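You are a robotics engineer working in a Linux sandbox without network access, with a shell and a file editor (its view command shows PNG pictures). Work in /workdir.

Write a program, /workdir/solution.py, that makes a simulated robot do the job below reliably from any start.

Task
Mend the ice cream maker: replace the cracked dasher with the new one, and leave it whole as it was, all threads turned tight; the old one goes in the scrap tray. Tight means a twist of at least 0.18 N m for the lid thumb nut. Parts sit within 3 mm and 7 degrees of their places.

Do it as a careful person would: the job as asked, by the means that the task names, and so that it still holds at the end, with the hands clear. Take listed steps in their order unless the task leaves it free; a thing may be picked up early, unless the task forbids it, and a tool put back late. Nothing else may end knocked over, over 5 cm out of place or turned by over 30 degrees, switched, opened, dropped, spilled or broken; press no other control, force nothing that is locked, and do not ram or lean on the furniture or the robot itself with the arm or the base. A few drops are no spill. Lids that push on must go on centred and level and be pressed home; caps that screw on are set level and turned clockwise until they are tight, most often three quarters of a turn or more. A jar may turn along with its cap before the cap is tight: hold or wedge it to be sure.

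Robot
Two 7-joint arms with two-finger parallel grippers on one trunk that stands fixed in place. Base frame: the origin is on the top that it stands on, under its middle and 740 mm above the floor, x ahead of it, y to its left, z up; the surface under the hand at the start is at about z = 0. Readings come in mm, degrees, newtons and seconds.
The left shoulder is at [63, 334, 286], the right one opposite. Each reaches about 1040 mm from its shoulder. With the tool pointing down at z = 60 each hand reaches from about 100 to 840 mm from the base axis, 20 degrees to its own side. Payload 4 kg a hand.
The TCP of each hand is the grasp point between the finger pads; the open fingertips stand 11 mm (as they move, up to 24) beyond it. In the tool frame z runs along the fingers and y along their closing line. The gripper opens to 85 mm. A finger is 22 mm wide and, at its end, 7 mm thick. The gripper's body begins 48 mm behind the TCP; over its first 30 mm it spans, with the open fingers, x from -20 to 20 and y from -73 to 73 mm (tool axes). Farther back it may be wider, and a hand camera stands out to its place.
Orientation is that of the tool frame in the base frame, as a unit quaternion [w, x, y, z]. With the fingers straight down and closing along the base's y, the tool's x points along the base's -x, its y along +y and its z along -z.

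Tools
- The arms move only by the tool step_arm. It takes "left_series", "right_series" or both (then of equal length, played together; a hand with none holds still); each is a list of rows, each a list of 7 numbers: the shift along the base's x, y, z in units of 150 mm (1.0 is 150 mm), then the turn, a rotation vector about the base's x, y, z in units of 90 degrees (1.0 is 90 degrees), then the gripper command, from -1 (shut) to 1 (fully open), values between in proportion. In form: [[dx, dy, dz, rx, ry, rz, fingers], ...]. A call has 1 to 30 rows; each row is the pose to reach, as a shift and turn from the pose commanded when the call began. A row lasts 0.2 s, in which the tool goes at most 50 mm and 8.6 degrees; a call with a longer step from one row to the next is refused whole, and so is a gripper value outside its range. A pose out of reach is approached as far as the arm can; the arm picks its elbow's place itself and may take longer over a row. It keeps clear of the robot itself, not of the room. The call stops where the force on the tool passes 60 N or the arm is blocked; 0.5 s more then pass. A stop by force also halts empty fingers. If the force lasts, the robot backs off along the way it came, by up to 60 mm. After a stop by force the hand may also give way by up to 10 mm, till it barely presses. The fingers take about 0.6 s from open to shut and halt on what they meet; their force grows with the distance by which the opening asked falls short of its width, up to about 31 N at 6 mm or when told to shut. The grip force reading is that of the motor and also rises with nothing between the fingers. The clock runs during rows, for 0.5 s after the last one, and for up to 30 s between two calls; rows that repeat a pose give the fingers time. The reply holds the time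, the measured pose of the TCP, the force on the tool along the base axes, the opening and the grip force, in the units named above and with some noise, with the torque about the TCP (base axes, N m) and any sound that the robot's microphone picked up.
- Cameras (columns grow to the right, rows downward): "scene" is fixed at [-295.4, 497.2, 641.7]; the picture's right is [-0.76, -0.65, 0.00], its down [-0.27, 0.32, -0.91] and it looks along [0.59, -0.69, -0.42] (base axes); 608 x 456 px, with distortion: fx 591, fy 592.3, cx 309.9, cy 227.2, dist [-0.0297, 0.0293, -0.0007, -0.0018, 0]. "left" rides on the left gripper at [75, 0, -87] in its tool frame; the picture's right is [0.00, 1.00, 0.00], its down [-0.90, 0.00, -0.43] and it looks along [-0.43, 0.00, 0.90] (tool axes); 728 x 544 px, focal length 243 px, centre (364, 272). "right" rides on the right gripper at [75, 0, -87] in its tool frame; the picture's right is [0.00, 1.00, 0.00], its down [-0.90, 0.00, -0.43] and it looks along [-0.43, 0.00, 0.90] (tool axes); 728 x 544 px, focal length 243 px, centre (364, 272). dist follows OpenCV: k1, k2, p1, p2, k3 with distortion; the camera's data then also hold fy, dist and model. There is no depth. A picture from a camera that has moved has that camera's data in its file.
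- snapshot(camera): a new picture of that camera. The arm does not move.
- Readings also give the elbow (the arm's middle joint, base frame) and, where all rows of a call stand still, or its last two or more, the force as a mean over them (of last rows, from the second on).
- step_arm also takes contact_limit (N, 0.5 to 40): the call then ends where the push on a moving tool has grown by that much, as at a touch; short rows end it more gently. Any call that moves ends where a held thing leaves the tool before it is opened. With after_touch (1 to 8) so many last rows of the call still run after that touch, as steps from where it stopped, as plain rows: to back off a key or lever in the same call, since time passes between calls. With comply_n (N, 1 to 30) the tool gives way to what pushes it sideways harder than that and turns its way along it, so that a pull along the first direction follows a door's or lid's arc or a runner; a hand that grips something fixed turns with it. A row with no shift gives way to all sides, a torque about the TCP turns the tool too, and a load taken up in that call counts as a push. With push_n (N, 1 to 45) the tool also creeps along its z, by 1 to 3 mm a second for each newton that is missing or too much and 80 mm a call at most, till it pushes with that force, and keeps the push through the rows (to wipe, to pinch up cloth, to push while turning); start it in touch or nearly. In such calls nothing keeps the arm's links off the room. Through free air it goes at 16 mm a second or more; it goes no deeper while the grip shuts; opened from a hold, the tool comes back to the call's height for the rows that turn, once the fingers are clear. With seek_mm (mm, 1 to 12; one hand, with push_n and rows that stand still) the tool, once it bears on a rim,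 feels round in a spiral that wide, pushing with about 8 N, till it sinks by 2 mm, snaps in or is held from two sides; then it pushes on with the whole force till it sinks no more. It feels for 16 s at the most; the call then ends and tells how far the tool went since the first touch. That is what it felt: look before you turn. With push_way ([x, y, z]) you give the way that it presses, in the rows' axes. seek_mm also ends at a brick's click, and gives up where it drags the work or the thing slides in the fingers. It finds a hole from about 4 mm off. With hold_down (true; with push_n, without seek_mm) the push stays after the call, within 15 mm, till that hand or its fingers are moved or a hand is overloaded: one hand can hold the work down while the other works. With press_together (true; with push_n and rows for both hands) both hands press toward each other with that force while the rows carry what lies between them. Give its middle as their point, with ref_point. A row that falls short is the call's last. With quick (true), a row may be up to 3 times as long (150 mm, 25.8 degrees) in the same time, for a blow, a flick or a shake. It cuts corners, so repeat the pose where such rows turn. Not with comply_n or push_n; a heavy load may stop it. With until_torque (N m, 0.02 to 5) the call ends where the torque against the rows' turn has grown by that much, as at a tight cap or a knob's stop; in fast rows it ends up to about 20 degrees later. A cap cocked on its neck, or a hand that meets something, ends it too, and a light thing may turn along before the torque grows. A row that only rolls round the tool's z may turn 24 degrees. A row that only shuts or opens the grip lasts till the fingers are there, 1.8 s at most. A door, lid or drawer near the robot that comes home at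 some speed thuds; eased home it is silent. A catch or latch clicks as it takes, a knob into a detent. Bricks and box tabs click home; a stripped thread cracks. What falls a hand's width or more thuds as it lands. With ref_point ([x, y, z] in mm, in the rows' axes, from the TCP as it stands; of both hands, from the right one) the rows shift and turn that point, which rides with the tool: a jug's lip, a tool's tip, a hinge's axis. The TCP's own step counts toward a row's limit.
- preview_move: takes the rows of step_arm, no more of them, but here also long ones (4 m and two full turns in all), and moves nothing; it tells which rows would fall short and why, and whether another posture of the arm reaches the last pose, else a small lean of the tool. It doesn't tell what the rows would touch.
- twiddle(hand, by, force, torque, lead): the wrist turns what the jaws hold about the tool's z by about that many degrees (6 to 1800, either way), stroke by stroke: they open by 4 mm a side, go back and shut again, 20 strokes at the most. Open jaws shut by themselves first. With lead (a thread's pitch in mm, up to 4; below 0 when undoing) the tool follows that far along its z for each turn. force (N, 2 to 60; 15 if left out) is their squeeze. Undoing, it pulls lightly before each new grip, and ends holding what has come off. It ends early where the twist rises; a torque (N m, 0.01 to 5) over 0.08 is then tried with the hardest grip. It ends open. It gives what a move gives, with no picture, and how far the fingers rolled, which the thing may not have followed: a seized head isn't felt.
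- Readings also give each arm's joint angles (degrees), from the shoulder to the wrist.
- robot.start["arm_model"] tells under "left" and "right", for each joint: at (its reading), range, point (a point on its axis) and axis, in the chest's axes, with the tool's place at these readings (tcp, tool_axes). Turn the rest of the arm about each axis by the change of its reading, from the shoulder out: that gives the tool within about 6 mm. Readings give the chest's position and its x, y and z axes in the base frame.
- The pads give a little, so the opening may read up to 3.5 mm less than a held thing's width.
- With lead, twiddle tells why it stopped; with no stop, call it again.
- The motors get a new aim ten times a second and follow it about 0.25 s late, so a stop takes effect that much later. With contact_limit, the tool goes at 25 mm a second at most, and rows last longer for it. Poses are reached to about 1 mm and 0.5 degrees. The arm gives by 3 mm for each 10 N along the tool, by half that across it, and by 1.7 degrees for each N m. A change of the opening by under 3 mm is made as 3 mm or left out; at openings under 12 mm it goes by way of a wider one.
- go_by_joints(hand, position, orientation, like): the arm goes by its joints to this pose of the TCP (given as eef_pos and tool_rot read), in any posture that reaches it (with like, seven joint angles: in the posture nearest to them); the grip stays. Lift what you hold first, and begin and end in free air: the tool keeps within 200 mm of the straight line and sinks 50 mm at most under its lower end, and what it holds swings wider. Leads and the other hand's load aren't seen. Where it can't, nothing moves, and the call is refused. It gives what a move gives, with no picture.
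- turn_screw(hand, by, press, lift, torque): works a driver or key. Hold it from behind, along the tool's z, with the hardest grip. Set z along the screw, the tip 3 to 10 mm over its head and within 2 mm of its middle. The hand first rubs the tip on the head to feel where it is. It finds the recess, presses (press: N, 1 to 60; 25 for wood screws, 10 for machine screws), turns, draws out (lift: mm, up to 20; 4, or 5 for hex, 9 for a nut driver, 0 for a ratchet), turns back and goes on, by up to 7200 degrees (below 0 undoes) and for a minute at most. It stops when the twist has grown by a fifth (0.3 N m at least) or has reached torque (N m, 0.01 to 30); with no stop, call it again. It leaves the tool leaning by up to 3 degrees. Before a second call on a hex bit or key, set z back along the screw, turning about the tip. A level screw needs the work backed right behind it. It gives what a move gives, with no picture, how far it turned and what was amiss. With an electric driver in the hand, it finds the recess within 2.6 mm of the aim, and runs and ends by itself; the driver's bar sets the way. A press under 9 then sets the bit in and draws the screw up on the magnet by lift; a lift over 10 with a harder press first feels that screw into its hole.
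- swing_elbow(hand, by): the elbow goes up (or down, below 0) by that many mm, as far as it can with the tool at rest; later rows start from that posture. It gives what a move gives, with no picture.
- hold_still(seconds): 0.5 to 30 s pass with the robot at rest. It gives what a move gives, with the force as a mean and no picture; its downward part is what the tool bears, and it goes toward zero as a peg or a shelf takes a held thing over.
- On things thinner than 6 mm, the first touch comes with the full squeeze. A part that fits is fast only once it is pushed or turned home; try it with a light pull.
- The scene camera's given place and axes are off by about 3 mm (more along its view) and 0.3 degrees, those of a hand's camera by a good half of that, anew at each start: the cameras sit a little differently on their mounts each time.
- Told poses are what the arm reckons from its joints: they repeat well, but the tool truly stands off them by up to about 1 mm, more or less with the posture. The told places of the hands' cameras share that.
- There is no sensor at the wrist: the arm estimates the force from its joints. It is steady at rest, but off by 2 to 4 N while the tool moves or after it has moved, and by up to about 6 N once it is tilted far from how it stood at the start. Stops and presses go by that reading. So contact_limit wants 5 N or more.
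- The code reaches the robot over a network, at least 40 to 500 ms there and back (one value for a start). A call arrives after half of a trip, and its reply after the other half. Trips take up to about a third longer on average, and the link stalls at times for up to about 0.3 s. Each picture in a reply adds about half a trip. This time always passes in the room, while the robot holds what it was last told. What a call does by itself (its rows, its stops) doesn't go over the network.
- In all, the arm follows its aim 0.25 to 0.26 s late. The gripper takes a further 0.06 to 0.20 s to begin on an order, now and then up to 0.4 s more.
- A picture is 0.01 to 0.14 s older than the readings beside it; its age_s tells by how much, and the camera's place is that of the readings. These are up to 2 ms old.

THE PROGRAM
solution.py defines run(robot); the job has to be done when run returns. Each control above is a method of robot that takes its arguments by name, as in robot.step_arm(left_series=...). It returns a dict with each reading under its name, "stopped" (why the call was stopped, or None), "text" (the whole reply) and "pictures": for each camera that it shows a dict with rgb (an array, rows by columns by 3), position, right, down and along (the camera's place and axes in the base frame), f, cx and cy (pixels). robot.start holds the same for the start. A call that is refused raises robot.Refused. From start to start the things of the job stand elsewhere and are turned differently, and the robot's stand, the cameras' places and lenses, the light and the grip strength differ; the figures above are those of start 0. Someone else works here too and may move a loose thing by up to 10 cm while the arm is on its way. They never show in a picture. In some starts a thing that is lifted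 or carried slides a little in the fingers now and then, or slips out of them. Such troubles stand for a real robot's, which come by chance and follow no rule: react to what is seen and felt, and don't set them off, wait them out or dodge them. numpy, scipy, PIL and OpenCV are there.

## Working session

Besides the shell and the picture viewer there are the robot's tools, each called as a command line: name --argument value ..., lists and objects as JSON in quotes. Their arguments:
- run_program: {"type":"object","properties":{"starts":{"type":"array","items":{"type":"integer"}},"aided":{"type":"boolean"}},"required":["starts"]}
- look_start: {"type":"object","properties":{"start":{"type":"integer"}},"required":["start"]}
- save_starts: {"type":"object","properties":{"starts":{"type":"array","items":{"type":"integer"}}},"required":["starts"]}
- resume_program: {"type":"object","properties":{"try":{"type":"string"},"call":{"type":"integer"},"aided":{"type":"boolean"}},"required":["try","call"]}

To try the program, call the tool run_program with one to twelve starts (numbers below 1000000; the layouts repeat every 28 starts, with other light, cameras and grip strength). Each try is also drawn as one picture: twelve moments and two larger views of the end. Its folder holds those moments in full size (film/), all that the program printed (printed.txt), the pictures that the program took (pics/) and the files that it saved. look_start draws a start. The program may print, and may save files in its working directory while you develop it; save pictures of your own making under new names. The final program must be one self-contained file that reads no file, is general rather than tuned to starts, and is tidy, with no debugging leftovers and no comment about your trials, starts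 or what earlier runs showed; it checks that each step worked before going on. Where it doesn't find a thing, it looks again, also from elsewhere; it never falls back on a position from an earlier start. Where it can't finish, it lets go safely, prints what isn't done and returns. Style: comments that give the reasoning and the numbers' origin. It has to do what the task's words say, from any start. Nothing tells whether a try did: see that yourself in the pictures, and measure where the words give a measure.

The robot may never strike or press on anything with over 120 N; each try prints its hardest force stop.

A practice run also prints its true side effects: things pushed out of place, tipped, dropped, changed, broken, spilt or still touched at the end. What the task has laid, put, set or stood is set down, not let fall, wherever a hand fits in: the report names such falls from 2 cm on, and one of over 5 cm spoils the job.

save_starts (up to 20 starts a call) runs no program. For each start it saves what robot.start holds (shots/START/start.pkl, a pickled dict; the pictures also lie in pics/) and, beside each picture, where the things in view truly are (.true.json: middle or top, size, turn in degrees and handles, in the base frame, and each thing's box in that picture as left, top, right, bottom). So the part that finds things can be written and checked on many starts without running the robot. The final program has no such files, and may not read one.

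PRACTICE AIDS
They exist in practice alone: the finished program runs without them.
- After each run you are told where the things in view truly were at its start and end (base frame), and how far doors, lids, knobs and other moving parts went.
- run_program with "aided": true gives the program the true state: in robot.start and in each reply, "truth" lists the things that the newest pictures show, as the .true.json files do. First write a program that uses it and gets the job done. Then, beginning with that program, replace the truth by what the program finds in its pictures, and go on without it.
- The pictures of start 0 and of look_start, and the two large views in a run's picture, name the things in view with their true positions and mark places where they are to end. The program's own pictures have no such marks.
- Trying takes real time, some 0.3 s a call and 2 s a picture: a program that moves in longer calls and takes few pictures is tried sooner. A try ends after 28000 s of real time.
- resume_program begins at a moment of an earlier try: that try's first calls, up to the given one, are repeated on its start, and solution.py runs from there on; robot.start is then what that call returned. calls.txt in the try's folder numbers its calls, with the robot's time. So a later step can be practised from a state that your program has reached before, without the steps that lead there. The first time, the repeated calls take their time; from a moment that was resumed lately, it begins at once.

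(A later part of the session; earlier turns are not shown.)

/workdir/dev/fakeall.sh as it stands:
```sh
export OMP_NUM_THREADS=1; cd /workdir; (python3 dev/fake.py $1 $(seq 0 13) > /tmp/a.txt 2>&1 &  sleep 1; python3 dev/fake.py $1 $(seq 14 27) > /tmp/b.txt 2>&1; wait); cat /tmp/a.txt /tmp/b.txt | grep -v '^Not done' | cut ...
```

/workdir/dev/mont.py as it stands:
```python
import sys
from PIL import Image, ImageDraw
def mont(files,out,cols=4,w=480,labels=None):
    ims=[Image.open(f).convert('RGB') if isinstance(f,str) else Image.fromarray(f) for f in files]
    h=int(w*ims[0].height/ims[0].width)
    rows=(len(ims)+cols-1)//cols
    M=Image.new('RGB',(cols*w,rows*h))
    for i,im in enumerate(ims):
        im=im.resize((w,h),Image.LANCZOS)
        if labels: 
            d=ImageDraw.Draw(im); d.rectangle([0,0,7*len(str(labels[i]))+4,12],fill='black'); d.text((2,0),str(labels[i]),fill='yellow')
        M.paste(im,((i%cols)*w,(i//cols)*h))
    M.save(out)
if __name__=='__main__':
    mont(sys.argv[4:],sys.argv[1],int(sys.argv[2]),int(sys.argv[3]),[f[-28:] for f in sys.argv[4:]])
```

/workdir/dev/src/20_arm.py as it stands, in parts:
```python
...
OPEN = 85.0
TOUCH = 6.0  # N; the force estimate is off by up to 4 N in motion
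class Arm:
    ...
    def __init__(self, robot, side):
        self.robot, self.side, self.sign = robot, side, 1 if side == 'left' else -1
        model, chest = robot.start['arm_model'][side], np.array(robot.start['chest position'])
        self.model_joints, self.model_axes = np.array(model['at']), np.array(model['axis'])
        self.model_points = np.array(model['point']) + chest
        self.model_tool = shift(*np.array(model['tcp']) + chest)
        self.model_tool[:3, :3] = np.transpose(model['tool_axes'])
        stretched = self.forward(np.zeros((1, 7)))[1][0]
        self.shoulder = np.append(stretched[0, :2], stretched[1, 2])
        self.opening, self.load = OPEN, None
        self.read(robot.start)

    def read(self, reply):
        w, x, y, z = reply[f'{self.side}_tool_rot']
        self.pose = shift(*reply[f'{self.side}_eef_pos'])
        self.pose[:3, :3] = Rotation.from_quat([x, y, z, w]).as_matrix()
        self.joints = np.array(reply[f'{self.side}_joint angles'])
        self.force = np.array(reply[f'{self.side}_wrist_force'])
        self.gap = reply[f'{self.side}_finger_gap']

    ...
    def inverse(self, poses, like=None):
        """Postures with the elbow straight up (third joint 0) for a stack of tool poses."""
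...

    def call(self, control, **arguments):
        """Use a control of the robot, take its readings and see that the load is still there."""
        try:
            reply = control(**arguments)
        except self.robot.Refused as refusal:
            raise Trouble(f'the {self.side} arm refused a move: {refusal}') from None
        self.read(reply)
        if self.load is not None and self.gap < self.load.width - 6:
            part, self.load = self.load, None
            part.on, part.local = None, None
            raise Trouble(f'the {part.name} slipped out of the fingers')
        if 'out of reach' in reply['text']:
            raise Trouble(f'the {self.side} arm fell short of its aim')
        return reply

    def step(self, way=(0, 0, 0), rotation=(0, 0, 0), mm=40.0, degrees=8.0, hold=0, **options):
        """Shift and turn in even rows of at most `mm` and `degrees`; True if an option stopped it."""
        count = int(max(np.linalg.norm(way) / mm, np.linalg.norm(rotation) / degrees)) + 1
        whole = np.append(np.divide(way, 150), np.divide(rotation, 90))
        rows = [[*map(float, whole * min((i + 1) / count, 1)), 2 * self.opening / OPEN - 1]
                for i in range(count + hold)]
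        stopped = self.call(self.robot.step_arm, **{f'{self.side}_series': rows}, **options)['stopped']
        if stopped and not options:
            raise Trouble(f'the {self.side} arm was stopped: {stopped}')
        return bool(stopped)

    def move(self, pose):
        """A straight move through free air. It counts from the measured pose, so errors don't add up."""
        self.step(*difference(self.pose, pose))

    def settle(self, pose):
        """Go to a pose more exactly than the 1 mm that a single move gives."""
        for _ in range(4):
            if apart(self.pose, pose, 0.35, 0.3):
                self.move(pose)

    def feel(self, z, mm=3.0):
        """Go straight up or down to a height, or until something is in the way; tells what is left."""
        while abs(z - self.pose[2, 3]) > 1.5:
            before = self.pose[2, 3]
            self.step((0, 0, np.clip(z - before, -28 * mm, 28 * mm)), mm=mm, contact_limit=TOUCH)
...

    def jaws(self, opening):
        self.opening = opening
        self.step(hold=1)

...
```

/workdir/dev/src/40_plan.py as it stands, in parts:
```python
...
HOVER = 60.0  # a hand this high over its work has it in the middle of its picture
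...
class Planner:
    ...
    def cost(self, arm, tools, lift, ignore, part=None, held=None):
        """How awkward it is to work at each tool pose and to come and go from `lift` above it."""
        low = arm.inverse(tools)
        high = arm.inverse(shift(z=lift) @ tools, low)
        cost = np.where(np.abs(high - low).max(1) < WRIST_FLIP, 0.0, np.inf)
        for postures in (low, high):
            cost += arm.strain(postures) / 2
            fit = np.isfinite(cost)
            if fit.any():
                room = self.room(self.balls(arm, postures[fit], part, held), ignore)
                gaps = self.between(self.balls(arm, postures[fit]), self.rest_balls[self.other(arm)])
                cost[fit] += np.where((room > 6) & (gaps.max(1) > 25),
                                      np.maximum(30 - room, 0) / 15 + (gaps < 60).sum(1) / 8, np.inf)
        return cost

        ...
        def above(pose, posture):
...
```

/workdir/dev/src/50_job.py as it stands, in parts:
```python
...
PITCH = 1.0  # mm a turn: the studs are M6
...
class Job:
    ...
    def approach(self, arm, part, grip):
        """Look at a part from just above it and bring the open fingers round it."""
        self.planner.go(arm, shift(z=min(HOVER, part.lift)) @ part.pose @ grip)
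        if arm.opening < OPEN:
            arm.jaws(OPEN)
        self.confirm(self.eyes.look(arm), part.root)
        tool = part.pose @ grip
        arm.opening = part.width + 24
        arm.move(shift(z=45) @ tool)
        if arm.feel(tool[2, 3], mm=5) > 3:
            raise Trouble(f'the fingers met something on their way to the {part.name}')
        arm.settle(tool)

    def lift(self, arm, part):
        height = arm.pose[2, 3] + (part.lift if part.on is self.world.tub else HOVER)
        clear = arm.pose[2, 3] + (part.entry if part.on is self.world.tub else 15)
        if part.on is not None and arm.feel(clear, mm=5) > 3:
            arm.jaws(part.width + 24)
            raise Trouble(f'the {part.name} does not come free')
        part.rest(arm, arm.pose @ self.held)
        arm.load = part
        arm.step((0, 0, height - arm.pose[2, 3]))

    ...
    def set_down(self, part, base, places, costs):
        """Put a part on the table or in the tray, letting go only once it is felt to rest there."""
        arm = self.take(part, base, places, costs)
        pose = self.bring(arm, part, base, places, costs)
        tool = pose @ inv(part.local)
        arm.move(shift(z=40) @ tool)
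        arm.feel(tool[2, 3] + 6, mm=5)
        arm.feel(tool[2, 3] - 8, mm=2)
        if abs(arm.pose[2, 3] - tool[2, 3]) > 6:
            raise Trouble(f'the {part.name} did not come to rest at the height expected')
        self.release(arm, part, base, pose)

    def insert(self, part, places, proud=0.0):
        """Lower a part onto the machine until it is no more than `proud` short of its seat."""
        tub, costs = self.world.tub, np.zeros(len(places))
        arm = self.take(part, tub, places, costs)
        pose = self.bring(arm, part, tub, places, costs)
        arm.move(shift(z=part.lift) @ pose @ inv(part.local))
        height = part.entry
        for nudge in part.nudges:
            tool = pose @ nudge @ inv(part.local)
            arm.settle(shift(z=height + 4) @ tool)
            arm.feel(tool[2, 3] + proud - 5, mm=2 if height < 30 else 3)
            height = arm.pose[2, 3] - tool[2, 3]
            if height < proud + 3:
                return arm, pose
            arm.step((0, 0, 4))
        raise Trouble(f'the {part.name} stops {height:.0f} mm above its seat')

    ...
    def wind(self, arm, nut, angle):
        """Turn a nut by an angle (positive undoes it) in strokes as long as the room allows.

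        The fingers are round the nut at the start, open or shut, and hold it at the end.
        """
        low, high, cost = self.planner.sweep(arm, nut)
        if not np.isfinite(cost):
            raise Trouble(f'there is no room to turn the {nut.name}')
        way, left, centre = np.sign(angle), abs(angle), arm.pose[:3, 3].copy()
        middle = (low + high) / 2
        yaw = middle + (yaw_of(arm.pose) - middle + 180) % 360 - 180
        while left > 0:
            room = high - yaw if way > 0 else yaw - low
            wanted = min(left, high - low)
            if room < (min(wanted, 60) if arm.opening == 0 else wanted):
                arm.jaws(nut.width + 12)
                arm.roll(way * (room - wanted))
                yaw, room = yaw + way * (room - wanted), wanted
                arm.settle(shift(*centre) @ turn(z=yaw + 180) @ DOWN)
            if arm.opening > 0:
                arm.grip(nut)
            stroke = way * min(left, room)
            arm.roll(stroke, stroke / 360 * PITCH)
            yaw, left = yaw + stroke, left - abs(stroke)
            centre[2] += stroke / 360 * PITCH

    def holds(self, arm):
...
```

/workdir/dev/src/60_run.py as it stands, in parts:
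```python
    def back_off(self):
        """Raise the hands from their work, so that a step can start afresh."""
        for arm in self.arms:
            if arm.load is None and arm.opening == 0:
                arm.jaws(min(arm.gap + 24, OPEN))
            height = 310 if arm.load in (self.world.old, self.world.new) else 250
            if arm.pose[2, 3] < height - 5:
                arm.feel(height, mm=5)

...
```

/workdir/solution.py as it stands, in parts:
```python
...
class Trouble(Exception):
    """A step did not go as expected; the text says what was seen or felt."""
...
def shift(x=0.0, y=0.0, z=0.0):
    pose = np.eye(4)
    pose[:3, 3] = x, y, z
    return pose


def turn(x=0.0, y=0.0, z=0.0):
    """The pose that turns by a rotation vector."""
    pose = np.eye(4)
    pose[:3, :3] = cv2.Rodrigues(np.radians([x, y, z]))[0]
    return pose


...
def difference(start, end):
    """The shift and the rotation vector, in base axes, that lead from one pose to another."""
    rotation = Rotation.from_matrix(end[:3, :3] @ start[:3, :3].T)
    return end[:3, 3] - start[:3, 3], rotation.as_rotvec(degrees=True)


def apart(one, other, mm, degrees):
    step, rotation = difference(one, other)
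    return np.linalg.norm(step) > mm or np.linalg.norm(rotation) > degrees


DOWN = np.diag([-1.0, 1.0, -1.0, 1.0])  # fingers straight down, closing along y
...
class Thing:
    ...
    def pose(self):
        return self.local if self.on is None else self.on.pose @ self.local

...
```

```bash
cd /workdir; ls runs/015_start28 | tr '\n' ' '; head -66 runs/015_start28/log.txt | tr -s ' ' | cut -c1-150; grep -A22 -m1 '==== lay' runs/015_start28/log.txt | tr -s ' ' | cut -c1-170
```

```text
calls.txt film film.png log.txt look000.png look001.png look002.png look003.png look004.png look005.png look006.png look007.png look008.png look009.png look010.png look011.png look012.png look013.png look014.png look015.png look016.png looks.pkl pics printed.txt solution.py start.pkl ==== find the things call 0
 1 1.5 l survey<step2<attempt [462. 76.3 369.5] [-0.1 -0. -0.1] f [0.1 0.2 0.7] tz 0.0 gap 85.3 q [ 21 24 -18 66 7 91 142]
 2 10.8 l swing<travel<survey [339.6 200. 390.1] [ 0.1 0. 179.9] f [-1. 1. 1.3] tz -0.03 gap 85.3 q [ 25 -1 0 92 0 89 -24]
 3 LOOK look000.png left look<survey<step2
 4 20.6 r swing<travel<survey [ 339.8 -199.9 389.5] [ 0. 0. -179.8] f [ 0.2 0.2 -0.7] tz 0.03 gap 85.3 q [ 39 -1 14 92 0 89 -25]
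 5 LOOK look001.png right look<survey<step2
==== take off the crank call 5
 6 23.9 l swing<travel<go [249.8 329.7 400.4] [ 0.2 0.1 179.9] f [-0.7 0.1 0.6] tz 0.0 gap 85.3 q [ 0 -17 0 103 0 94 0]
 7 27.4 r swing<travel<go [ 248. -164. 239.8] [ 0.1 0.1 145.1] f [ 1.4 0.9 -2.8] tz 0.09 gap 85.3 q [ 44 -3 2 123 0 60 -76]
 8 LOOK look002.png right look<approach<take
 truth - believed tub [0. 0. 0.] [0. 0. 0.] tilt 0
 9 29.1 r move<approach<take [ 247.5 -164.3 225.5] [ 0.1 0.1 145.1] f [ 1.4 0.2 -2.4] tz 0.11 gap 56.4 q [ 44 -2 2 125 0 57 -76]
 10 31.8 r feel<approach<take [ 247.9 -164.1 179.2] [ -0.1 -0.3 145.1] f [ 0.6 1.4 -1.9] tz 0.16 gap 56.4 q [ 43 3 2 131 -1 46 -75]
 11 32.7 r move<settle<approach [ 248.2 -163.8 180.9] [ 0.1 0.1 145.1] f [ 0.2 1. -2.5] tz 0.04 gap 56.4 q [ 43 3 2 130 0 47 -76]
 12 33.6 r move<settle<approach [ 248.1 -164.1 179.2] [ 0.1 0. 144.6] f [-0.2 1.3 -1.7] tz 0.0 gap 56.4 q [ 43 3 2 130 0 46 -77]
 13 34.5 r move<settle<approach [ 248.3 -163.7 180.6] [ 0.1 0.1 145.1] f [ 0.1 0.6 -1.7] tz -0.06 gap 56.4 q [ 43 3 2 130 0 47 -76]
 14 35.4 r move<settle<approach [ 247.4 -164.3 180.3] [ -0.3 -0.3 145.1] f [ 0.3 1.4 -1.5] tz 0.06 gap 56.4 q [ 43 3 2 131 -1 46 -75]
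 15 36.9 r jaws<grip<take [ 247.4 -164.1 180.2] [ -0.3 -0.3 145.1] f [ 0.3 1.4 -1.6] tz 0.06 gap 32.0 q [ 43 3 2 131 -1 46 -75]
 16 38.4 r feel<lift<take [ 248.1 -163.9 197.2] [ -0.3 -0.3 145.1] f [ 0.3 -1.4 -3.4] tz -0.04 gap 32.0 q [ 43 1 2 128 0 50 -75]
 17 39.5 r lift<take<set_down [ 247.4 -164.7 240.1] [ -0.1 -0.3 145.1] f [-0.8 0. -2.3] tz -0.07 gap 32.0 q [ 43 -3 2 123 0 60 -76]
 18 40.7 r move<travel<go [ 247.3 -164.7 280.5] [ -0.3 -0.3 145.1] f [-0.3 0.5 -4.4] tz 0.07 gap 32.0 q [ 42 -6 2 117 0 69 -76]
 19 46.9 r swing<travel<go [250.1 -0.4 86.7] [ -0.4 -0.2 -90. ] f [ 0.6 -0.8 -1.9] tz 0.04 gap 32.0 q [ 58 29 -2 116 1 35 29]
 20 LOOK look003.png right look<bring<set_down
 truth - believed crank [0.4 0.4 0.5] [-0.1 -0.1 0.1] tilt 1
 21 48.1 r move<set_down<park [250.6 -0.2 67.1] [ -0.4 -0.2 -90.2] f [ 0.8 -2.2 -2.6] tz 0.1 gap 32.0 q [ 58 32 -2 117 1 32 29]
 22 50.2 r feel<set_down<park [250.6 -0.6 33.6] [ -0.4 -0.2 -90.2] f [ 1.1 0.6 -2.3] tz 0.08 gap 32.0 q [ 58 36 -2 118 2 26 28]
 23 52.2 r feel<set_down<park [250.9 -0.1 27.3] [ -0.4 -0.2 -90.2] f [ 0.8 -0.5 -0.7] tz 0.08 gap 32.0 q [ 58 37 -2 118 2 25 28] TOUCH
 24 53.5 r feel<set_down<park [250.9 -0.1 27.3] [ -0.4 -0.2 -90.2] f [ 1. 0. -1.1] tz 0.04 gap 32.0 q [ 58 37 -2 118 2 25 28] TOUCH
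 25 55.0 r jaws<release<set_down [250.7 -0.3 27.2] [ -0.4 -0.2 -90.2] f [ 0.8 -0.2 -1.5] tz 0.04 gap 56.4 q [ 58 37 -2 118 2 25 28]
 26 56.1 r release<set_down<park [250.8 -1. 87.4] [ -0.2 -0.3 -90. ] f [-0.3 -0.4 -2.7] tz 0.06 gap 56.4 q [ 58 29 -2 116 2 35 28]
==== take off the first thumb nut call 26
 27 59.1 r swing<travel<go [ 320.3 -214.3 244.6] [ 0.1 0.3 -155. ] f [ 2.7 -0.1 -2.5] tz 0.11 gap 56.4 q [ 26 1 2 118 0 61 1]
 28 60.2 r move<travel<go [ 319.5 -214.7 203.8] [ -0.3 -0.4 -154.8] f [ 0.7 -1.3 -1.1] tz 0.13 gap 56.4 q [ 25 5 2 123 -1 53 2]
 29 62.0 r jaws<approach<take [ 319.3 -214.6 204. ] [ -0.3 -0.3 -154.8] f [ 0.7 -1.1 -1.5] tz 0.12 gap 85.3 q [ 25 5 2 123 -1 53 2]
 30 LOOK look004.png right look<approach<take
 truth - believed tub [0. 0. 0.] [0. 0. 0.] tilt 0
 31 63.2 r move<approach<take [ 320.1 -214.6 194.6] [ 0.2 -0.4 -155.3] f [ 0.8 -0.4 -1.4] tz 0.1 gap 52.4 q [ 26 6 2 124 0 51 1]
 32 65.9 r feel<approach<take [ 320.5 -214.2 149.7] [ 0.2 -0.4 -155.3] f [ 0.1 -1.5 -2.6] tz 0.03 gap 52.4 q [ 25 11 2 128 0 41 1]
 33 66.8 r move<settle<approach [ 320.2 -214.3 149.8] [ 0.1 0.1 -154.8] f [ 0.2 -1.8 -2.5] tz 0.01 gap 52.4 q [ 25 11 2 129 0 40 2]
 34 67.7 r move<settle<approach [ 320.4 -214.2 149.9] [ 0.2 0.2 -154.8] f [ 0.1 -1.8 -2.6] tz 0.02 gap 52.4 q [ 25 11 2 129 0 40 2]
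 35 68.6 r move<settle<approach [ 320.2 -215.3 148.2] [ -0.3 0.2 -155.3] f [ 0.5 -1. -2.1] tz -0.07 gap 52.4 q [ 25 11 2 129 -1 40 2]
 36 69.6 r move<settle<approach [ 319.7 -214.3 150.2] [ 0.1 -0.1 -154.9] f [ 0.4 -0.7 -1.8] tz -0.1 gap 52.4 q [ 25 11 2 128 0 41 2]
 37 70.9 r jaws<wind<unscrew [ 319.8 -214.4 150.3] [ -0. -0.1 -154.9] f [ 0.6 -0.8 -1.8] tz -0.09 gap 40.5 q [ 25 11 2 128 0 41 2]
 38 74.3 r roll<wind<unscrew [ 320.3 -214.4 150.2] [ 0. -0.3 43.7] f [-0.3 -0.8 -0.9] tz 0.02 gap 40.5 q [ 51 12 32 130 -10 41 -148]
 39 75.2 r move<settle<wind [ 319.4 -214.6 149.9] [ 0.1 0.1 44.3] f [-1.2 -0.3 -0.7] tz 0.04 gap 40.5 q [ 51 12 32 129 -10 41 -148]
 40 76.2 r move<settle<wind [ 319.4 -214.5 150.1] [ 0.3 0. 43.7] f [-1.2 0. -0.5] tz 0.03 gap 40.5 q [ 51 12 32 129 -10 41 -148]
 41 77.0 r move<settle<wind [ 320.6 -213.9 150.1] [-0.3 0.2 44.3] f [-1.2 -0.7 -1.4] tz -0.01 gap 40.5 q [ 52 12 32 129 -9 41 -149]
 42 78.0 r move<settle<wind [ 319.5 -214.7 151. ] [-0. -0.4 43.7] f [-0.8 -0.2 -2. ] tz -0.02 gap 40.5 q [ 51 11 32 130 -9 41 -149]
 43 79.5 r jaws<grip<wind [ 320. -215.3 151.3] [-0.2 -0.5 43.7] f [ 0.9 -2.3 0. ] tz 0.16 gap 27.2 q [ 51 11 32 130 -9 41 -149]
 44 85.4 r roll<wind<unscrew [ 319.5 -215. 152. ] [-0. -0.3 3.9] f [ 2.6 -2.4 -1.2] tz 0.01 gap 27.2 q [-26 22 -63 127 28 46 128]
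 45 86.9 r jaws<wind<unscrew [ 319. -214.1 152. ] [-0. -0.3 3.9] f [ 0. 0.1 -2.2] tz 0.08 gap 40.5 q [-26 22 -63 127 28 46 128]
 46 92.8 r roll<wind<unscrew [ 318.8 -214.2 151.5] [-0.1 -0.5 43.7] f [ 0.3 -0.9 -1.2] tz 0.03 gap 40.5 q [ 72 15 58 130 -19 43 -137]
 47 93.7 r move<settle<wind [ 319. -214.3 151.6] [ 0. 0.1 43.9] f [-0.2 -0.7 -1. ] tz -0.09 gap 40.5 q [ 72 15 58 130 -19 44 -137]
 48 94.6 r move<settle<wind [ 320.4 -214.7 150.5] [ 0. 0.1 43.9] f [-0.1 0.2 -0.7] tz -0.11 gap 40.5 q [ 71 16 58 130 -19 44 -136]
 49 95.5 r move<settle<wind [ 320.1 -213.7 151.5] [ 0. 0.1 44.4] f [ 0. -0.4 -0.2] tz 0.05 gap 40.5 q [ 71 15 58 130 -19 44 -136]
 50 96.4 r move<settle<wind [ 319.2 -214.2 150.3] [ 0. 0.1 43.9] f [0. 0.2 0.1] tz 0.04 gap 40.5 q [ 71 16 58 130 -19 44 -136]
 51 97.9 r jaws<grip<wind [ 319.9 -215. 150.7] [-0.1 0. 43.7] f [ 0.5 -1.4 0.6] tz 0.03 gap 27.9 q [ 71 16 58 130 -19 43 -137]
 52 103.7 r roll<wind<unscrew [ 319.8 -214.9 151.4] [-0. -0.1 3.7] f [ 2.4 -2.5 -1.7] tz 0.21 gap 27.9 q [-25 21 -60 127 26 45 130]
 53 105.0 r jaws<wind<unscrew [ 319.5 -214.1 151.3] [-0. -0.1 3.8] f [ 1.2 -0.5 -1.9] tz 0.13 gap 40.5 q [-24 21 -60 127 26 45 130]
 54 109.6 r roll<wind<unscrew [ 319. -215.4 151.9] [ -0.1 0.1 123.3] f [ 0.4 -1. -2.7] tz 0.04 gap 40.5 q [ 39 10 18 129 -5 41 -75]
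 55 110.5 r move<settle<wind [ 320.2 -213.6 152.3] [ -0.3 -0.4 124.5] f [ 1.4 -0.9 -2.1] tz 0.04 gap 40.5 q [ 38 11 17 129 -5 41 -73]
 56 111.4 r move<settle<wind [ 319.5 -214.3 152. ] [ 0.4 0.1 123.9] f [ 0.5 -0.9 -1.9] tz -0.04 gap 40.5 q [ 39 11 17 129 -5 41 -74]
 57 112.3 r move<settle<wind [ 319.3 -214.3 151.7] [ -0.2 0.1 123.9] f [ 0.4 -0.9 -1.9] tz -0.07 gap 40.5 q [ 39 10 17 129 -5 41 -74]
 58 113.2 r move<settle<wind [ 320.5 -213.9 151.6] [ -0.2 0.1 123.9] f [ 0.4 -1.4 -2.2] tz -0.05 gap 40.5 q [ 39 11 17 129 -5 41 -74]
 59 114.5 r jaws<grip<wind [ 320.1 -214.2 151.6] [ -0.1 0.1 123.9] f [ 0.3 -1.5 -2.3] tz -0.09 gap 27.9 q [ 39 11 17 129 -5 41 -74]
 60 119.1 r roll<wind<unscrew [ 321.3 -215. 152.2] [-0. -0.1 4.2] f [ 2.7 -1.7 -2. ] tz 0.01 gap 27.9 q [-23 20 -57 127 24 45 134]
==== lay the cracked dasher in the scrap tray call 166
167 318.2 r swing<travel<go [ 251.6 -158.4 290.6] [ 0.1 -39.9 -124.2] f [ 2.4 -0.7 -1. ] tz -0.12 gap 59.8 q [ 46 24 -2 93 6 103 6]
168 319.3 r move<travel<go [ 251.4 -159. 210.9] [ -0. -40.4 -123.5] f [ 0.7 0.3 -0.4] tz 0.09 gap 59.8 q [ 47 30 -1 100 6 90 6]
169 320.8 r jaws<approach<take [ 251.4 -159.3 211.3] [ -0. -40. -123.7] f [ 0.5 0.2 -0.6] tz 0.02 gap 85.3 q [ 47 30 -1 100 6 90 6]
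170 LOOK look010.png right look<approach<take
 truth - believed tub [0. 0. 0.] [0. 0. 0.] tilt 0
171 322.6 r move<approach<take [ 252. -158.6 195.3] [ -0. -40. -123.9] f [ 0.9 -0.3 -1.8] tz 0.09 gap 33.7 q [ 47 32 -1 101 6 88 6]
172 325.2 r feel<approach<take [ 252.2 -158.5 150.1] [ 0.1 -40.2 -123.9] f [ 0.4 0.6 -2.6] tz 0.24 gap 33.7 q [ 47 36 -1 103 6 81 5]
173 326.1 r move<settle<approach [ 251. -158.8 151.1] [ -0. -40. -123.9] f [ 0.9 0.8 -2.6] tz 0.21 gap 33.7 q [ 47 36 -1 103 6 81 5]
174 327.0 r move<settle<approach [ 252.1 -158.6 151.3] [ 0.1 -40.1 -124.6] f [ 0.7 1.2 -3.3] tz 0.19 gap 33.7 q [ 47 36 -1 103 6 81 5]
175 327.9 r move<settle<approach [ 251. -158.9 149.9] [ -0.1 -40.1 -123.8] f [ 0.3 0.2 -2.8] tz 0.2 gap 33.7 q [ 47 36 -1 103 6 80 5]
176 328.9 r move<settle<approach [ 251.5 -158.8 151. ] [ -0.2 -39.5 -123.7] f [-0.1 -0.7 -2.1] tz 0.11 gap 33.7 q [ 47 36 -2 104 6 80 5]
177 330.4 r jaws<grip<take [ 251.8 -158.5 150.6] [ -0.1 -39.7 -123.9] f [ 0.4 -0.4 -3.1] tz 0.15 gap 9.9 q [ 47 36 -2 103 6 80 5]
178 335.1 r feel<lift<take [ 251.9 -158.6 248. ] [ -0.1 -39.7 -123.9] f [ 0. 1. -1.5] tz 0.15 gap 9.9 q [46 27 -2 97 6 96 6]
179 336.0 r lift<take<set_down [ 252.1 -158. 286.4] [ -0.1 -39.5 -123.9] f [ 0.6 -0.2 -2.7] tz 0.01 gap 9.9 q [ 46 24 -2 93 6 102 7]
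180 337.2 r move<travel<go [ 251.9 -158. 325.8] [ -0.2 -39.5 -123.7] f [-0.3 0.5 -0.9] tz 0.12 gap 9.9 q [ 46 22 -2 89 6 109 7]
181 344.9 r swing<travel<go [405.3 85.7 135.8] [ 0.3 41.5 -60.8] f [ 1.3 1.4 -1.1] tz 0.14 gap 9.9 q [ 26 43 -3 94 -50 56 124]
182 345.8 r move<travel<go [406.7 86.4 97.5] [ -0.1 41.4 -61.1] f [ 0.7 -0.5 0. ] tz -0.09 gap 9.9 q [ 25 47 -4 94 -51 53 128]
183 LOOK look011.png right look<bring<set_down
 truth - believed cracked dasher [ 35.3 -65.1 -65.4] [-70.9 -39.4 0.1] tilt 81
 truth - believed scrap tray [0. 0. 0.] [0. 0. 0.] tilt 0
184 347.1 r move<set_down<scrap [405.1 86.2 75.1] [ -0.1 41.3 -60.9] f [ 1.9 1.6 -0.6] tz 0.32 gap 9.9 q [ 25 49 -5 94 -52 51 130]
185 349.1 r feel<set_down<scrap [405. 85.2 42.7] [ -0.1 41.1 -60.9] f [ 2.9 2. -2.7] tz 0.32 gap 9.9 q [ 25 53 -5 95 -54 48 134]
```

```bash
cd /workdir; grep -A26 -m1 '==== lay' runs/015_start28/log.txt | tail -4 | tr -s ' ' | cut -c1-170; grep holds runs/015_start28/log.txt | tr -s ' ' | cut -c1-120; python3 dev/mont.py dev/m1.png 3 640 runs/015_start28/look0{00,01,02,04,05,09,10,11,13}.png
```

```text
186 351.5 r feel<set_down<scrap [405.5 85.7 30.3] [ 0. 41.8 -60.8] f [ 3.1 -0.6 0.4] tz 0.21 gap 9.9 q [ 24 55 -6 94 -54 48 136]
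187 352.4 r feel<set_down<scrap [405.8 85.8 29.1] [ 0.1 41.6 -60.8] f [ 2.2 -0.8 3.8] tz 0.16 gap 9.9 q [ 24 55 -6 94 -54 47 135]
!!!! TROUBLE the cracked dasher did not come to rest at the height expected
188 358.9 r feel<back_off<attempt [405.1 85.6 166.7] [ -0. 41.1 -61. ] f [ 0.4 1. -1.4] tz 0.03 gap 9.9 q [ 26 40 -3 92 -47 59 120]
 61 120.4 r holds<unscrew<take [ 321.2 -215. 152.2] [-0. -0.1 4.2] f [ 2.7 -1.8 -2.1] tz 0.0 gap 27.9 q [-23 20 -57 127 
 62 121.9 r holds<unscrew<take [ 320.1 -214.7 153.2] [-0.2 -0.3 3.9] f [ 2. -0.5 -8.2] tz 0.03 gap 27.9 q [-22 19 -57 12
 63 122.9 r holds<unscrew<take [ 320.8 -214.9 152.2] [-0.2 -0.1 3.9] f [ 2.8 -2.8 -2.6] tz 0.09 gap 27.9 q [-22 20 -57 1
 72 142.6 r holds<unscrew<take [ 321.3 -214.6 153.4] [-0.1 0.1 4.2] f [ 0.3 0.8 -2.5] tz 0.01 gap 27.5 q [-25 22 -62 126
 73 144.1 r holds<unscrew<take [ 321.4 -214.9 156.5] [-0.1 0.1 4.4] f [ 0.6 0.9 -2.1] tz -0.1 gap 27.5 q [-26 21 -62 126
 74 145.0 r holds<unscrew<take [ 321.2 -214.5 153.2] [-0.1 0.1 4.2] f [ 0.3 0.4 -1.3] tz 0.04 gap 27.5 q [-25 22 -62 126
120 230.1 r holds<unscrew<take [ 176.1 -113.7 152.8] [-0. -0.4 41.7] f [ 3.6 -2.5 -2. ] tz 0.11 gap 27.5 q [ 1 20 -75 13
121 231.6 r holds<unscrew<take [ 175.3 -114.6 153. ] [ 0.1 -0.3 41.5] f [ 2.7 -1.1 -12.8] tz 0.09 gap 27.5 q [ 0 20 -75 
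122 232.5 r holds<unscrew<take [ 175.3 -114.5 152.9] [ 0. -0.3 41.3] f [ 2.7 -4.2 -2.3] tz 0.11 gap 27.5 q [ 0 20 -75 13
131 252.8 r holds<unscrew<take [ 175. -114.8 154.1] [ 0.1 0.2 41.9] f [ 0.5 0.3 -3.3] tz 0.03 gap 27.2 q [ -1 23 -78 133
132 254.3 r holds<unscrew<take [ 174.8 -114.9 156.6] [ 0.1 0.2 41.9] f [ 0.9 0.6 -3.3] tz -0.1 gap 27.2 q [ -2 22 -79 13
133 255.2 r holds<unscrew<take [ 174.9 -115. 153.8] [ 0.2 0.2 41.8] f [ 0.6 1.2 -3. ] tz 0.05 gap 27.2 q [ -1 23 -78 133
```

View /workdir/dev/m1.png

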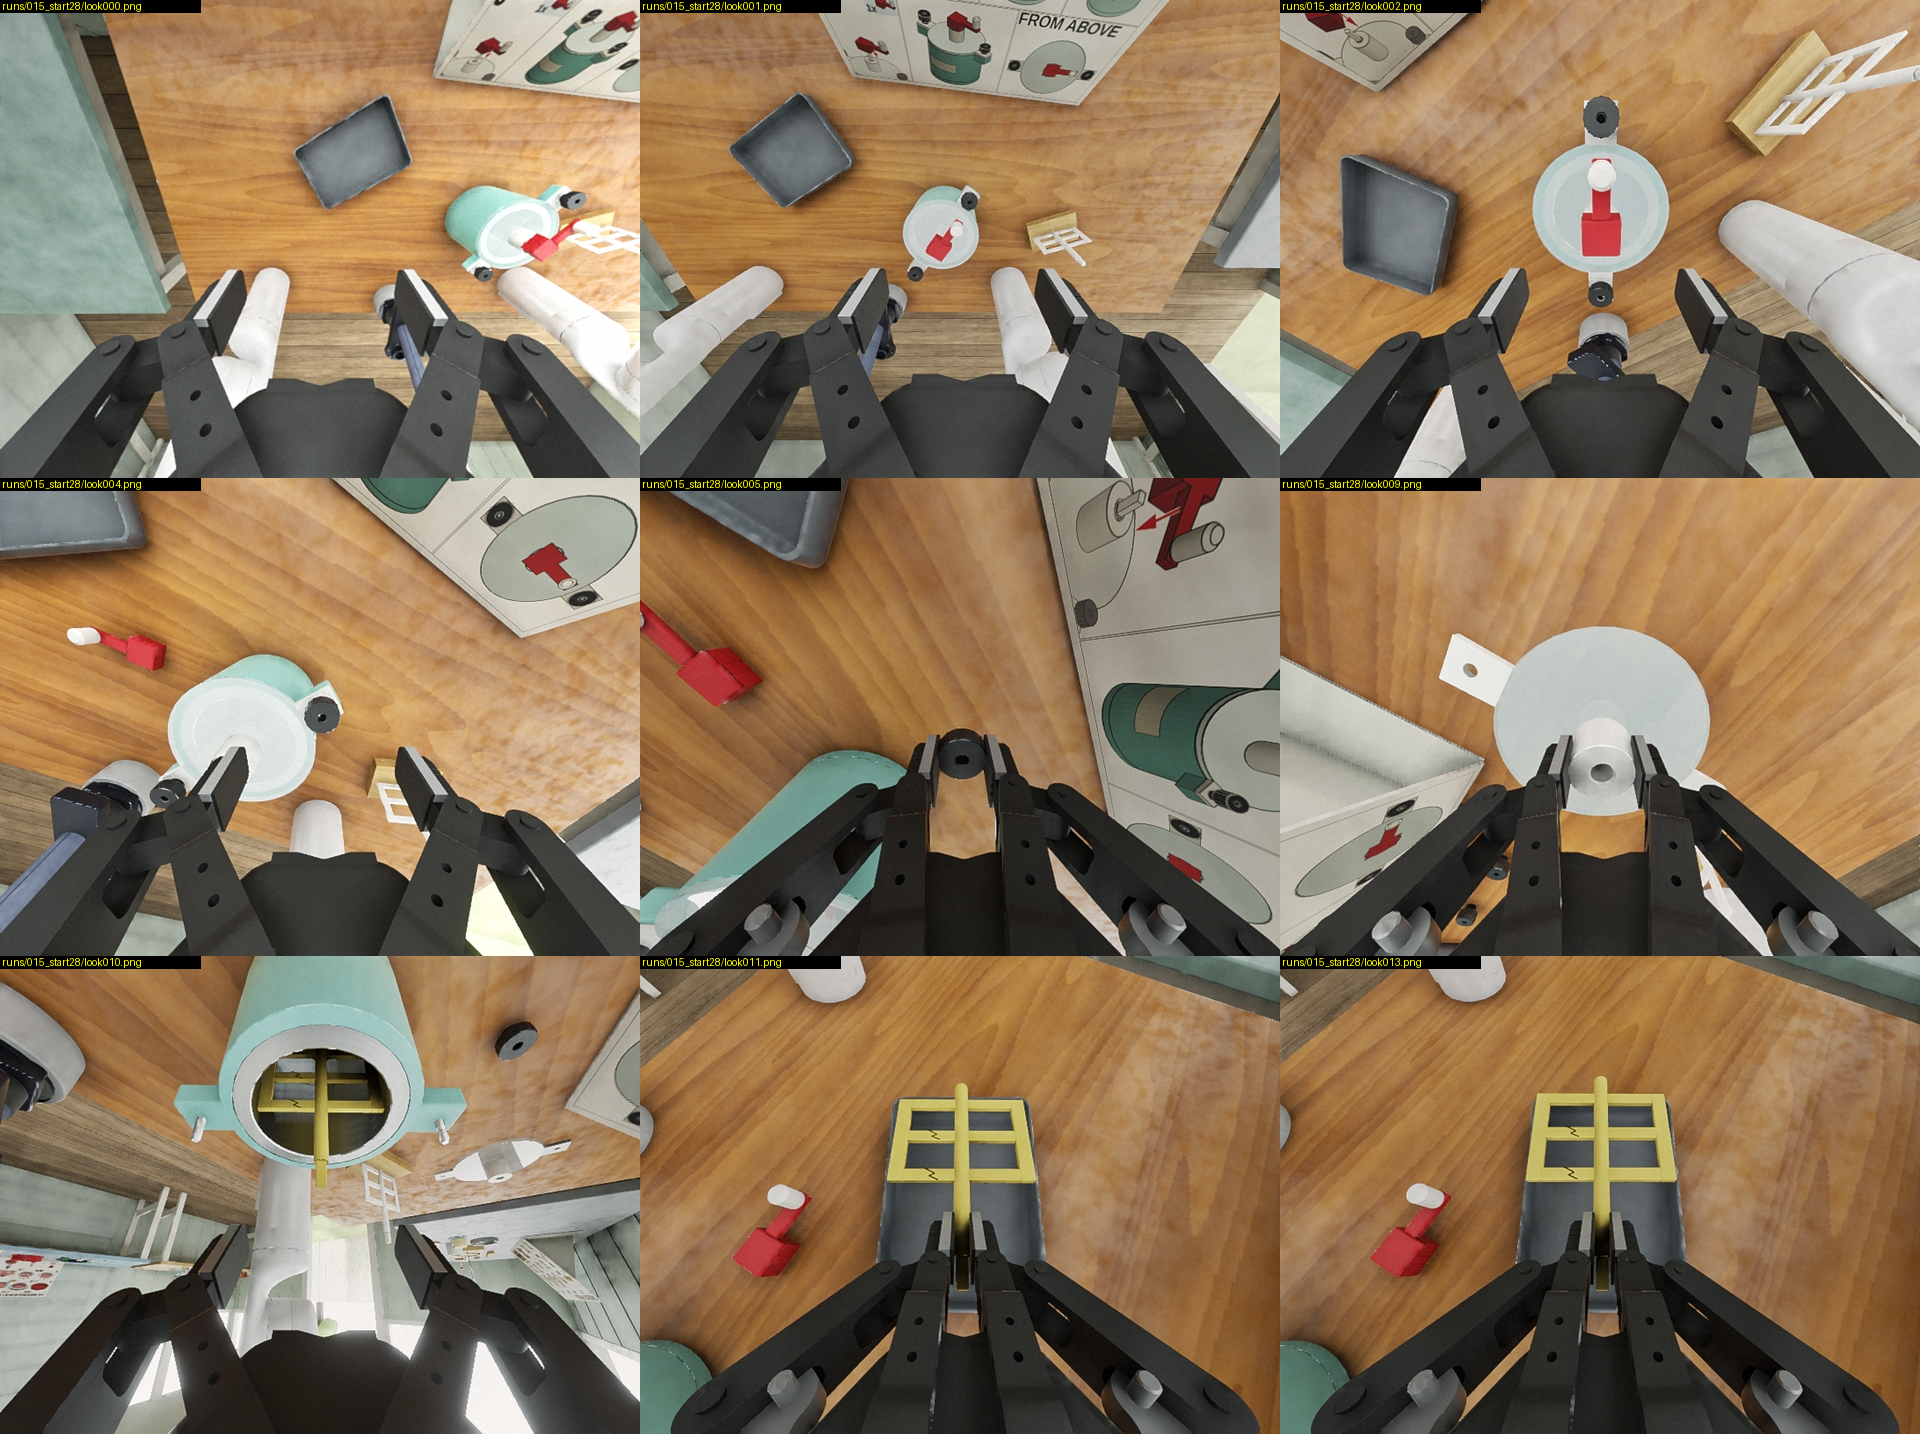

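```bash
cd /workdir; python3 - <<'E'
p='dev/src/20_arm.py'
s=open(p).read()
s=s.replace("        self.read(robot.start)\n","        self.read(robot.start)\n        self.aim = self.pose.copy()  # the pose last commanded, from which the robot counts the rows\n")
a=s.index("    def call("); b=s.index("    def jaws(")
s=s[:a]+'''    def call(self, control, **arguments):
        """Use a control of the robot, take its readings and see that the load is still there."""
        try:
            reply = control(**arguments)
        except self.robot.Refused as refusal:
            raise Trouble(f'the {self.side} arm refused a move: {refusal}') from None
        self.read(reply)
        self.aim = self.pose.copy()
        if self.load is not None and self.gap < self.load.width - 6:
            part, self.load = self.load, None
            part.on, part.local = None, None
            raise Trouble(f'the {part.name} slipped out of the fingers')
        if 'out of reach' in reply['text']:
            raise Trouble(f'the {self.side} arm fell short of its aim')
        return reply

    def step(self, way=(0, 0, 0), rotation=(0, 0, 0), mm=40.0, degrees=8.0, hold=0, **options):
        """Shift and turn in even rows of at most `mm` and `degrees`; True if an option stopped it."""
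        count = int(max(np.linalg.norm(way) / mm, np.linalg.norm(rotation) / degrees)) + 1
        whole = np.append(np.divide(way, 150), np.divide(rotation, 90))
        rows = [[*map(float, whole * min((i + 1) / count, 1)), 2 * self.opening / OPEN - 1]
                for i in range(count + hold)]
        aim = turn(*rotation) @ self.aim
        aim[:3, 3] = self.aim[:3, 3] + way
        stopped = self.call(self.robot.step_arm, **{f'{self.side}_series': rows}, **options)['stopped']
        if stopped and not options:
            raise Trouble(f'the {self.side} arm was stopped: {stopped}')
        if stopped:
            aim[2, 3] = self.pose[2, 3]
        if not apart(aim, self.pose, 5, 2):
            self.aim = aim
        return bool(stopped)

    def move(self, pose, **options):
        return self.step(*difference(self.aim, pose), **options)

    def feel(self, z, mm=5.0, beyond=0.0):
        """Go straight up or down to a height and a little `beyond` it, unless something is met.

        Gives how far short of the height the hand ends. An early stop counts only once it repeats,
        as the force estimate drifts. The stop comes 0.25 s late: rows of 2 mm add 8 N, of 5 mm 20 N.
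        """
        way = np.sign(z - self.aim[2, 3])
        while True:
            before = self.pose[2, 3]
            rest = abs(z + way * beyond - self.aim[2, 3])
            stopped = self.step((0, 0, way * min(rest, 28 * mm)), mm=mm, contact_limit=TOUCH)
            short = way * (z - self.pose[2, 3])
            if short < 3 or way * (self.pose[2, 3] - before) < 1:
                return short
            if stopped:
                mm = min(mm, 2.0)

    def roll(self, angle, rise=0.0, **options):
        """Turn the upright hand, anticlockwise seen from above. Faster rows would swing the elbow."""
        return self.step((0, 0, rise), (0, 0, angle), degrees=13, **options)

    def swing(self, pose, posture):
        x, y, z, w = map(float, Rotation.from_matrix(pose[:3, :3]).as_quat())
        reply = self.call(self.robot.go_by_joints, hand=self.side, position=pose[:3, 3].tolist(),
                          orientation=[w, x, y, z], like=posture.tolist())
        if reply['stopped'] or apart(self.pose, pose, 8, 4):
            raise Trouble(f'the {self.side} arm did not arrive: {reply["stopped"]}')
        self.aim = pose.copy()

'''+s[b:]
open(p,'w').write(s)
p='dev/src/50_job.py'
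s=open(p).read()
s=s.replace("        arm.settle(tool)\n","").replace("arm.feel(tool[2, 3], mm=5)","arm.feel(tool[2, 3])").replace("arm.feel(clear, mm=5)","arm.feel(clear)")
s=s.replace("""        arm.feel(tool[2, 3] + 6, mm=5)
        arm.feel(tool[2, 3] - 8, mm=2)
        if abs(arm.pose[2, 3] - tool[2, 3]) > 6:
""","""        # A dasher that lies tips in the fingers under 3 N, too little to feel: it is taken by height.
        beyond = 8 if base is None else 2
        if arm.feel(tool[2, 3] + 6) > 3 or abs(arm.feel(tool[2, 3], 2, beyond)) > 6:
""")
s=s.replace("""            arm.settle(shift(z=height + 4) @ tool)
            arm.feel(tool[2, 3] + proud - 5, mm=2 if height < 30 else 3)
            height = arm.pose[2, 3] - tool[2, 3]
""","""            arm.move(shift(z=height + 5) @ tool)
            height = proud + arm.feel(tool[2, 3] + proud, 2 if height < 30 else 3, beyond=5)
""")
s=s.replace("                arm.settle(shift(*centre) @ turn(z=yaw + 180) @ DOWN)\n","").replace("            centre[2] += stroke / 360 * PITCH\n","").replace("way, left, centre = np.sign(angle), abs(angle), arm.pose[:3, 3].copy()","way, left = np.sign(angle), abs(angle)")
s=s.replace("""        arm.jaws(part.width + 24)
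        arm.step((0, 0, HOVER))""","""        arm.jaws(part.width + 24)
        arm.step((0, 0, HOVER), mm=20)""")
open(p,'w').write(s)
p='dev/src/40_plan.py'
s=open(p).read()
s=s.replace("""        high = arm.inverse(shift(z=lift) @ tools, low)
""","").replace("        low = arm.inverse(tools)\n","        high = arm.inverse(shift(z=lift) @ tools)\n        low = arm.inverse(tools, high)\n")
open(p,'w').write(s)
E
sed -i 's/arm.feel(height, mm=5)/arm.feel(height)/' dev/src/60_run.py
bash dev/fakeall.sh | grep -v '^[0-9]* sim [45].*\[\]$'; cat dev/src/[0-9]*.py dev/log.py dev/aid.py > solution.py
```

```text
10 sim 216 cpu 6 R0 R0 R0 L0 
    FAIL lay the cracked dasher in the scrap tray: neither hand can take the cracked dasher and bring it to its place [(array([ 439., -168.]), -98), (array([ 451., -497.]), -74), (array([245.,  71.]), -66), (array([629.,
11 sim 214 cpu 3 R0 R0 R0 R0 
    FAIL lay the cracked dasher in the scrap tray: neither hand can take the cracked dasher and bring it to its place [(array([ 369., -401.]), -73), (array([ 106., -487.]), -106), (array([ 337., -142.]), 98), (array([ 63
12 sim 225 cpu 5 R0 L0 R0 R0 
    FAIL lay the cracked dasher in the scrap tray: neither hand can take the cracked dasher and bring it to its place [(array([ 283., -307.]), -159), (array([ 144., -518.]), -88), (array([278., -69.]), -97), (array([ 588
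25 sim 227 cpu 6 R0 R0 L0 L0 
    FAIL lay the cracked dasher in the scrap tray: neither hand can take the cracked dasher and bring it to its place [(array([ 228., -197.]), -15), (array([ 211., -415.]), -76), (array([241.,  42.]), -101), (array([ 482
```

run_program --starts '[31,35]' --aided true

```text
start 31: the program ran to its end; ended at 366 s after 153 calls; force stops 0; side effects: ic worn is still touched; picture: runs/016_start31/film.png
truly, at the start (base frame, mm): ice cream tub middle [330.0, -184.0, 68.0], turned -105.0 degrees; new dasher middle [193.0, -469.0, 82.0], turned -104.0 degrees; ice cream lid middle [330.0, -184.0, 134.0], turned -105.0 degrees; ice cream crank middle [324.0, -206.0, 176.0], turned -105.0 degrees; lid thumb nut middle [353.0, -99.0, 132.0], turned -105.0 degrees; lid thumb nut middle [307.0, -269.0, 132.0], turned -105.0 degrees; cracked dasher middle [330.0, -184.0, 94.0], turned -105.0 degrees; scrap top [319.0, 99.0, 4.0], turned -99.0 degrees; ice cream leaflet middle [623.0, -120.0, 133.0], turned -92.0 degrees; dasher holder middle [193.0, -469.0, 11.0], turned -104.0 degrees; scrap tray middle [319.0, 99.0, 15.0], turned -99.0 degrees
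truly, at the end (base frame, mm): ice cream tub middle [330.0, -184.0, 68.0], turned -105.0 degrees; new dasher middle [193.0, -469.0, 82.0], turned -104.0 degrees; ice cream lid middle [581.0, -510.0, 19.0], turned -135.0 degrees; ice cream crank middle [408.0, -330.0, 23.0], turned 180.0 degrees; lid thumb nut middle [160.0, -150.0, 11.0], turned -162.0 degrees; lid thumb nut middle [430.0, -450.0, 11.0], turned -172.0 degrees; cracked dasher middle [320.0, 99.0, 294.0], turned -21.0 degrees; scrap tray middle [319.0, 99.0, 15.0], turned -99.0 degrees; ice cream leaflet middle [623.0, -120.0, 133.0], turned -92.0 degrees
Trying to lay the cracked dasher in the scrap tray: the scrap tray is not where it was.
Trying to lay the cracked dasher in the scrap tray: the scrap tray is not where it was.
Trying to lay the cracked dasher in the scrap tray: the scrap tray is not where it was.
Trying to lay the cracked dasher in the scrap tray: the scrap tray is not where it was.
Trying to lay the cracked dasher in the scrap tray: the scrap tray is not where it was.
Trying to lay the cracked dasher in the scrap tray: the scrap tray is not where it was.
Not done: lay the cracked dasher in the scrap tray; put in the new dasher; put on the lid; screw the first thumb nut tight; screw the second thumb nut tight; put on the crank.

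start 35: the program ran to its end; ended at 274 s after 116 calls; force stops 0; side effects: ic lid is still touched; picture: runs/016_start35/film.png
truly, at the start (base frame, mm): ice cream tub middle [409.0, 186.0, 68.0], turned -174.0 degrees; new dasher middle [278.0, 35.0, 82.0], turned -177.0 degrees; ice cream lid middle [409.0, 186.0, 134.0], turned -174.0 degrees; ice cream crank middle [386.0, 184.0, 176.0], turned -174.0 degrees; lid thumb nut middle [497.0, 195.0, 132.0], turned -174.0 degrees; lid thumb nut middle [321.0, 177.0, 132.0], turned -174.0 degrees; cracked dasher middle [409.0, 186.0, 94.0], turned -174.0 degrees; scrap top [531.0, -22.0, 4.0], turned -162.0 degrees; dasher holder middle [278.0, 35.0, 11.0], turned -177.0 degrees; scrap tray middle [531.0, -22.0, 15.0], turned -162.0 degrees; ice cream leaflet middle [550.0, -277.0, 133.0], turned 171.0 degrees
truly, at the end (base frame, mm): ice cream tub middle [409.0, 186.0, 68.0], turned -174.0 degrees; new dasher middle [278.0, 35.0, 82.0], turned -177.0 degrees; ice cream lid middle [409.0, 186.0, 234.0], turned -174.0 degrees; ice cream crank middle [498.0, 329.0, 23.0], turned 180.0 degrees; lid thumb nut middle [580.0, 149.0, 11.0], turned 134.0 degrees; lid thumb nut middle [581.0, 239.0, 11.0], turned 161.0 degrees; cracked dasher middle [409.0, 186.0, 94.0], turned -174.0 degrees; scrap top [531.0, -22.0, 4.0], turned -162.0 degrees; dasher holder middle [278.0, 35.0, 11.0], turned -177.0 degrees; scrap tray middle [531.0, -22.0, 15.0], turned -162.0 degrees
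Trying to take off the lid: the right arm did not arrive: stopped (right hand): the arm was blocked (hand on something outside); the commanded pose is now the measured one.
Trying to take off the lid: the right arm did not arrive: stopped (right hand): the arm was blocked (hand on something outside); the commanded pose is now the measured one.
Trying to take off the lid: the right arm did not arrive: stopped (right hand): the arm was blocked (hand on something outside); the commanded pose is now the measured one.
Trying to take off the lid: the right arm did not arrive: stopped (right hand): the arm was blocked (hand on something outside); the commanded pose is now the measured one.
Trying to take off the lid: the right arm did not arrive: stopped (right hand): the arm was blocked (hand on something outside); the commanded pose is now the measured one.
Trying to take off the lid: the right arm did not arrive: stopped (right hand): the arm was blocked (hand on something outside); the commanded pose is now the measured one.
Not done: take off the lid; lay the cracked dasher in the scrap tray; put in the new dasher; put on the lid; screw the first thumb nut tight; screw the second thumb nut tight; put on the crank.
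```

```bash
cd /workdir; grep ' r ' runs/016_start35/log.txt | tr -s ' ' | cut -c1-170 | tail -12; python3 - <<'E'
import pickle,numpy as np
L=pickle.load(open('/workdir/runs/016_start35/looks.pkl','rb')); print(L[-1]['table'].round(2))
E
python3 dev/mont.py dev/m1.png 3 640 runs/016_start35/look00{0,1}.png $(ls runs/016_start35/film/*|tail -3) runs/016_start31/look011.png
```

```text
 2 2.6 r survey<step2<attempt [ 320.5 -100.6 370.5] [ 0.1 -0.2 -0.1] f [1.9 0. 0.5] tz -0.07 gap 85.2 q [ 32 5 -10 90 1 85 138]
 3 11.8 r swing<travel<survey [ 339.7 -200.1 389.8] [ -0.1 -0. 179.9] f [-0.1 1.6 -0.1] tz -0.04 gap 85.2 q [ 25 -1 0 92 0 89 -25]
 7 23.9 r swing<travel<go [ 249.7 -330. 400.4] [ -0.2 -0. 179.9] f [ 0.7 0.2 -0.2] tz -0.09 gap 85.2 q [ 0 -17 1 103 0 94 0]
111 264.2 r swing<travel<go [ 270.9 -394.8 406.5] [ -3.4 0.8 148.9] f [1. 4.1 1.2] tz -0.13 gap 85.2 q [-30 -14 -5 100 -5 93 -7] stops so far: 1 stopped (right hand): the
112 266.1 r swing<travel<go [ 273.6 -395. 410.4] [ -5.1 1. 146.6] f [1.1 2.9 0.5] tz -0.21 gap 85.2 q [-30 -14 -4 99 -6 93 -8] stops so far: 2 stopped (right hand): the a
113 268.0 r swing<travel<go [ 273.2 -395.2 411.4] [ -4.8 1.1 146.2] f [0.5 2.2 0.3] tz -0.06 gap 85.2 q [-29 -14 -4 99 -5 93 -9] stops so far: 3 stopped (right hand): the
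114 269.7 r swing<travel<go [ 272.1 -395.9 411.4] [ -4.3 1.7 145.8] f [-0.7 1.5 -1.8] tz 0.06 gap 85.2 q [-30 -14 -5 100 -5 93 -9] stops so far: 4 stopped (right hand): t
115 271.6 r swing<travel<go [ 270.8 -396.1 411.1] [ -4.1 1.6 145.7] f [0.4 1.2 0.1] tz -0.01 gap 85.2 q [-30 -14 -5 100 -5 93 -9] stops so far: 5 stopped (right hand): th
116 273.4 r swing<travel<go [ 270.7 -396.1 412. ] [ -4. 1.6 145.5] f [ 1.7 0.9 -1.9] tz 0.03 gap 85.2 q [-29 -15 -4 100 -5 93 -10] stops so far: 6 stopped (right hand): t
[[ 1.0000e+00 -0.0000e+00 -1.0900e+03]
 [ 0.0000e+00  1.0000e+00 -4.2000e+02]
 [-9.7000e-01 -2.3000e-01 -6.8750e+01]
 [-6.3000e-01 -7.8000e-01 -2.7269e+02]
 [ 0.0000e+00 -1.0000e+00 -4.4000e+02]
 [-3.2000e-01 -9.5000e-01 -3.7631e+02]
 [-4.5000e-01  8.9000e-01 -3.1579e+02]
 [-1.0000e-02  1.0000e+00 -4.0843e+02]
 [-4.0000e-01  9.1000e-01 -3.2657e+02]
 [-1.0000e+00  0.0000e+00 -6.3780e+01]
 [-9.7000e-01  2.3000e-01 -6.8750e+01]]
```

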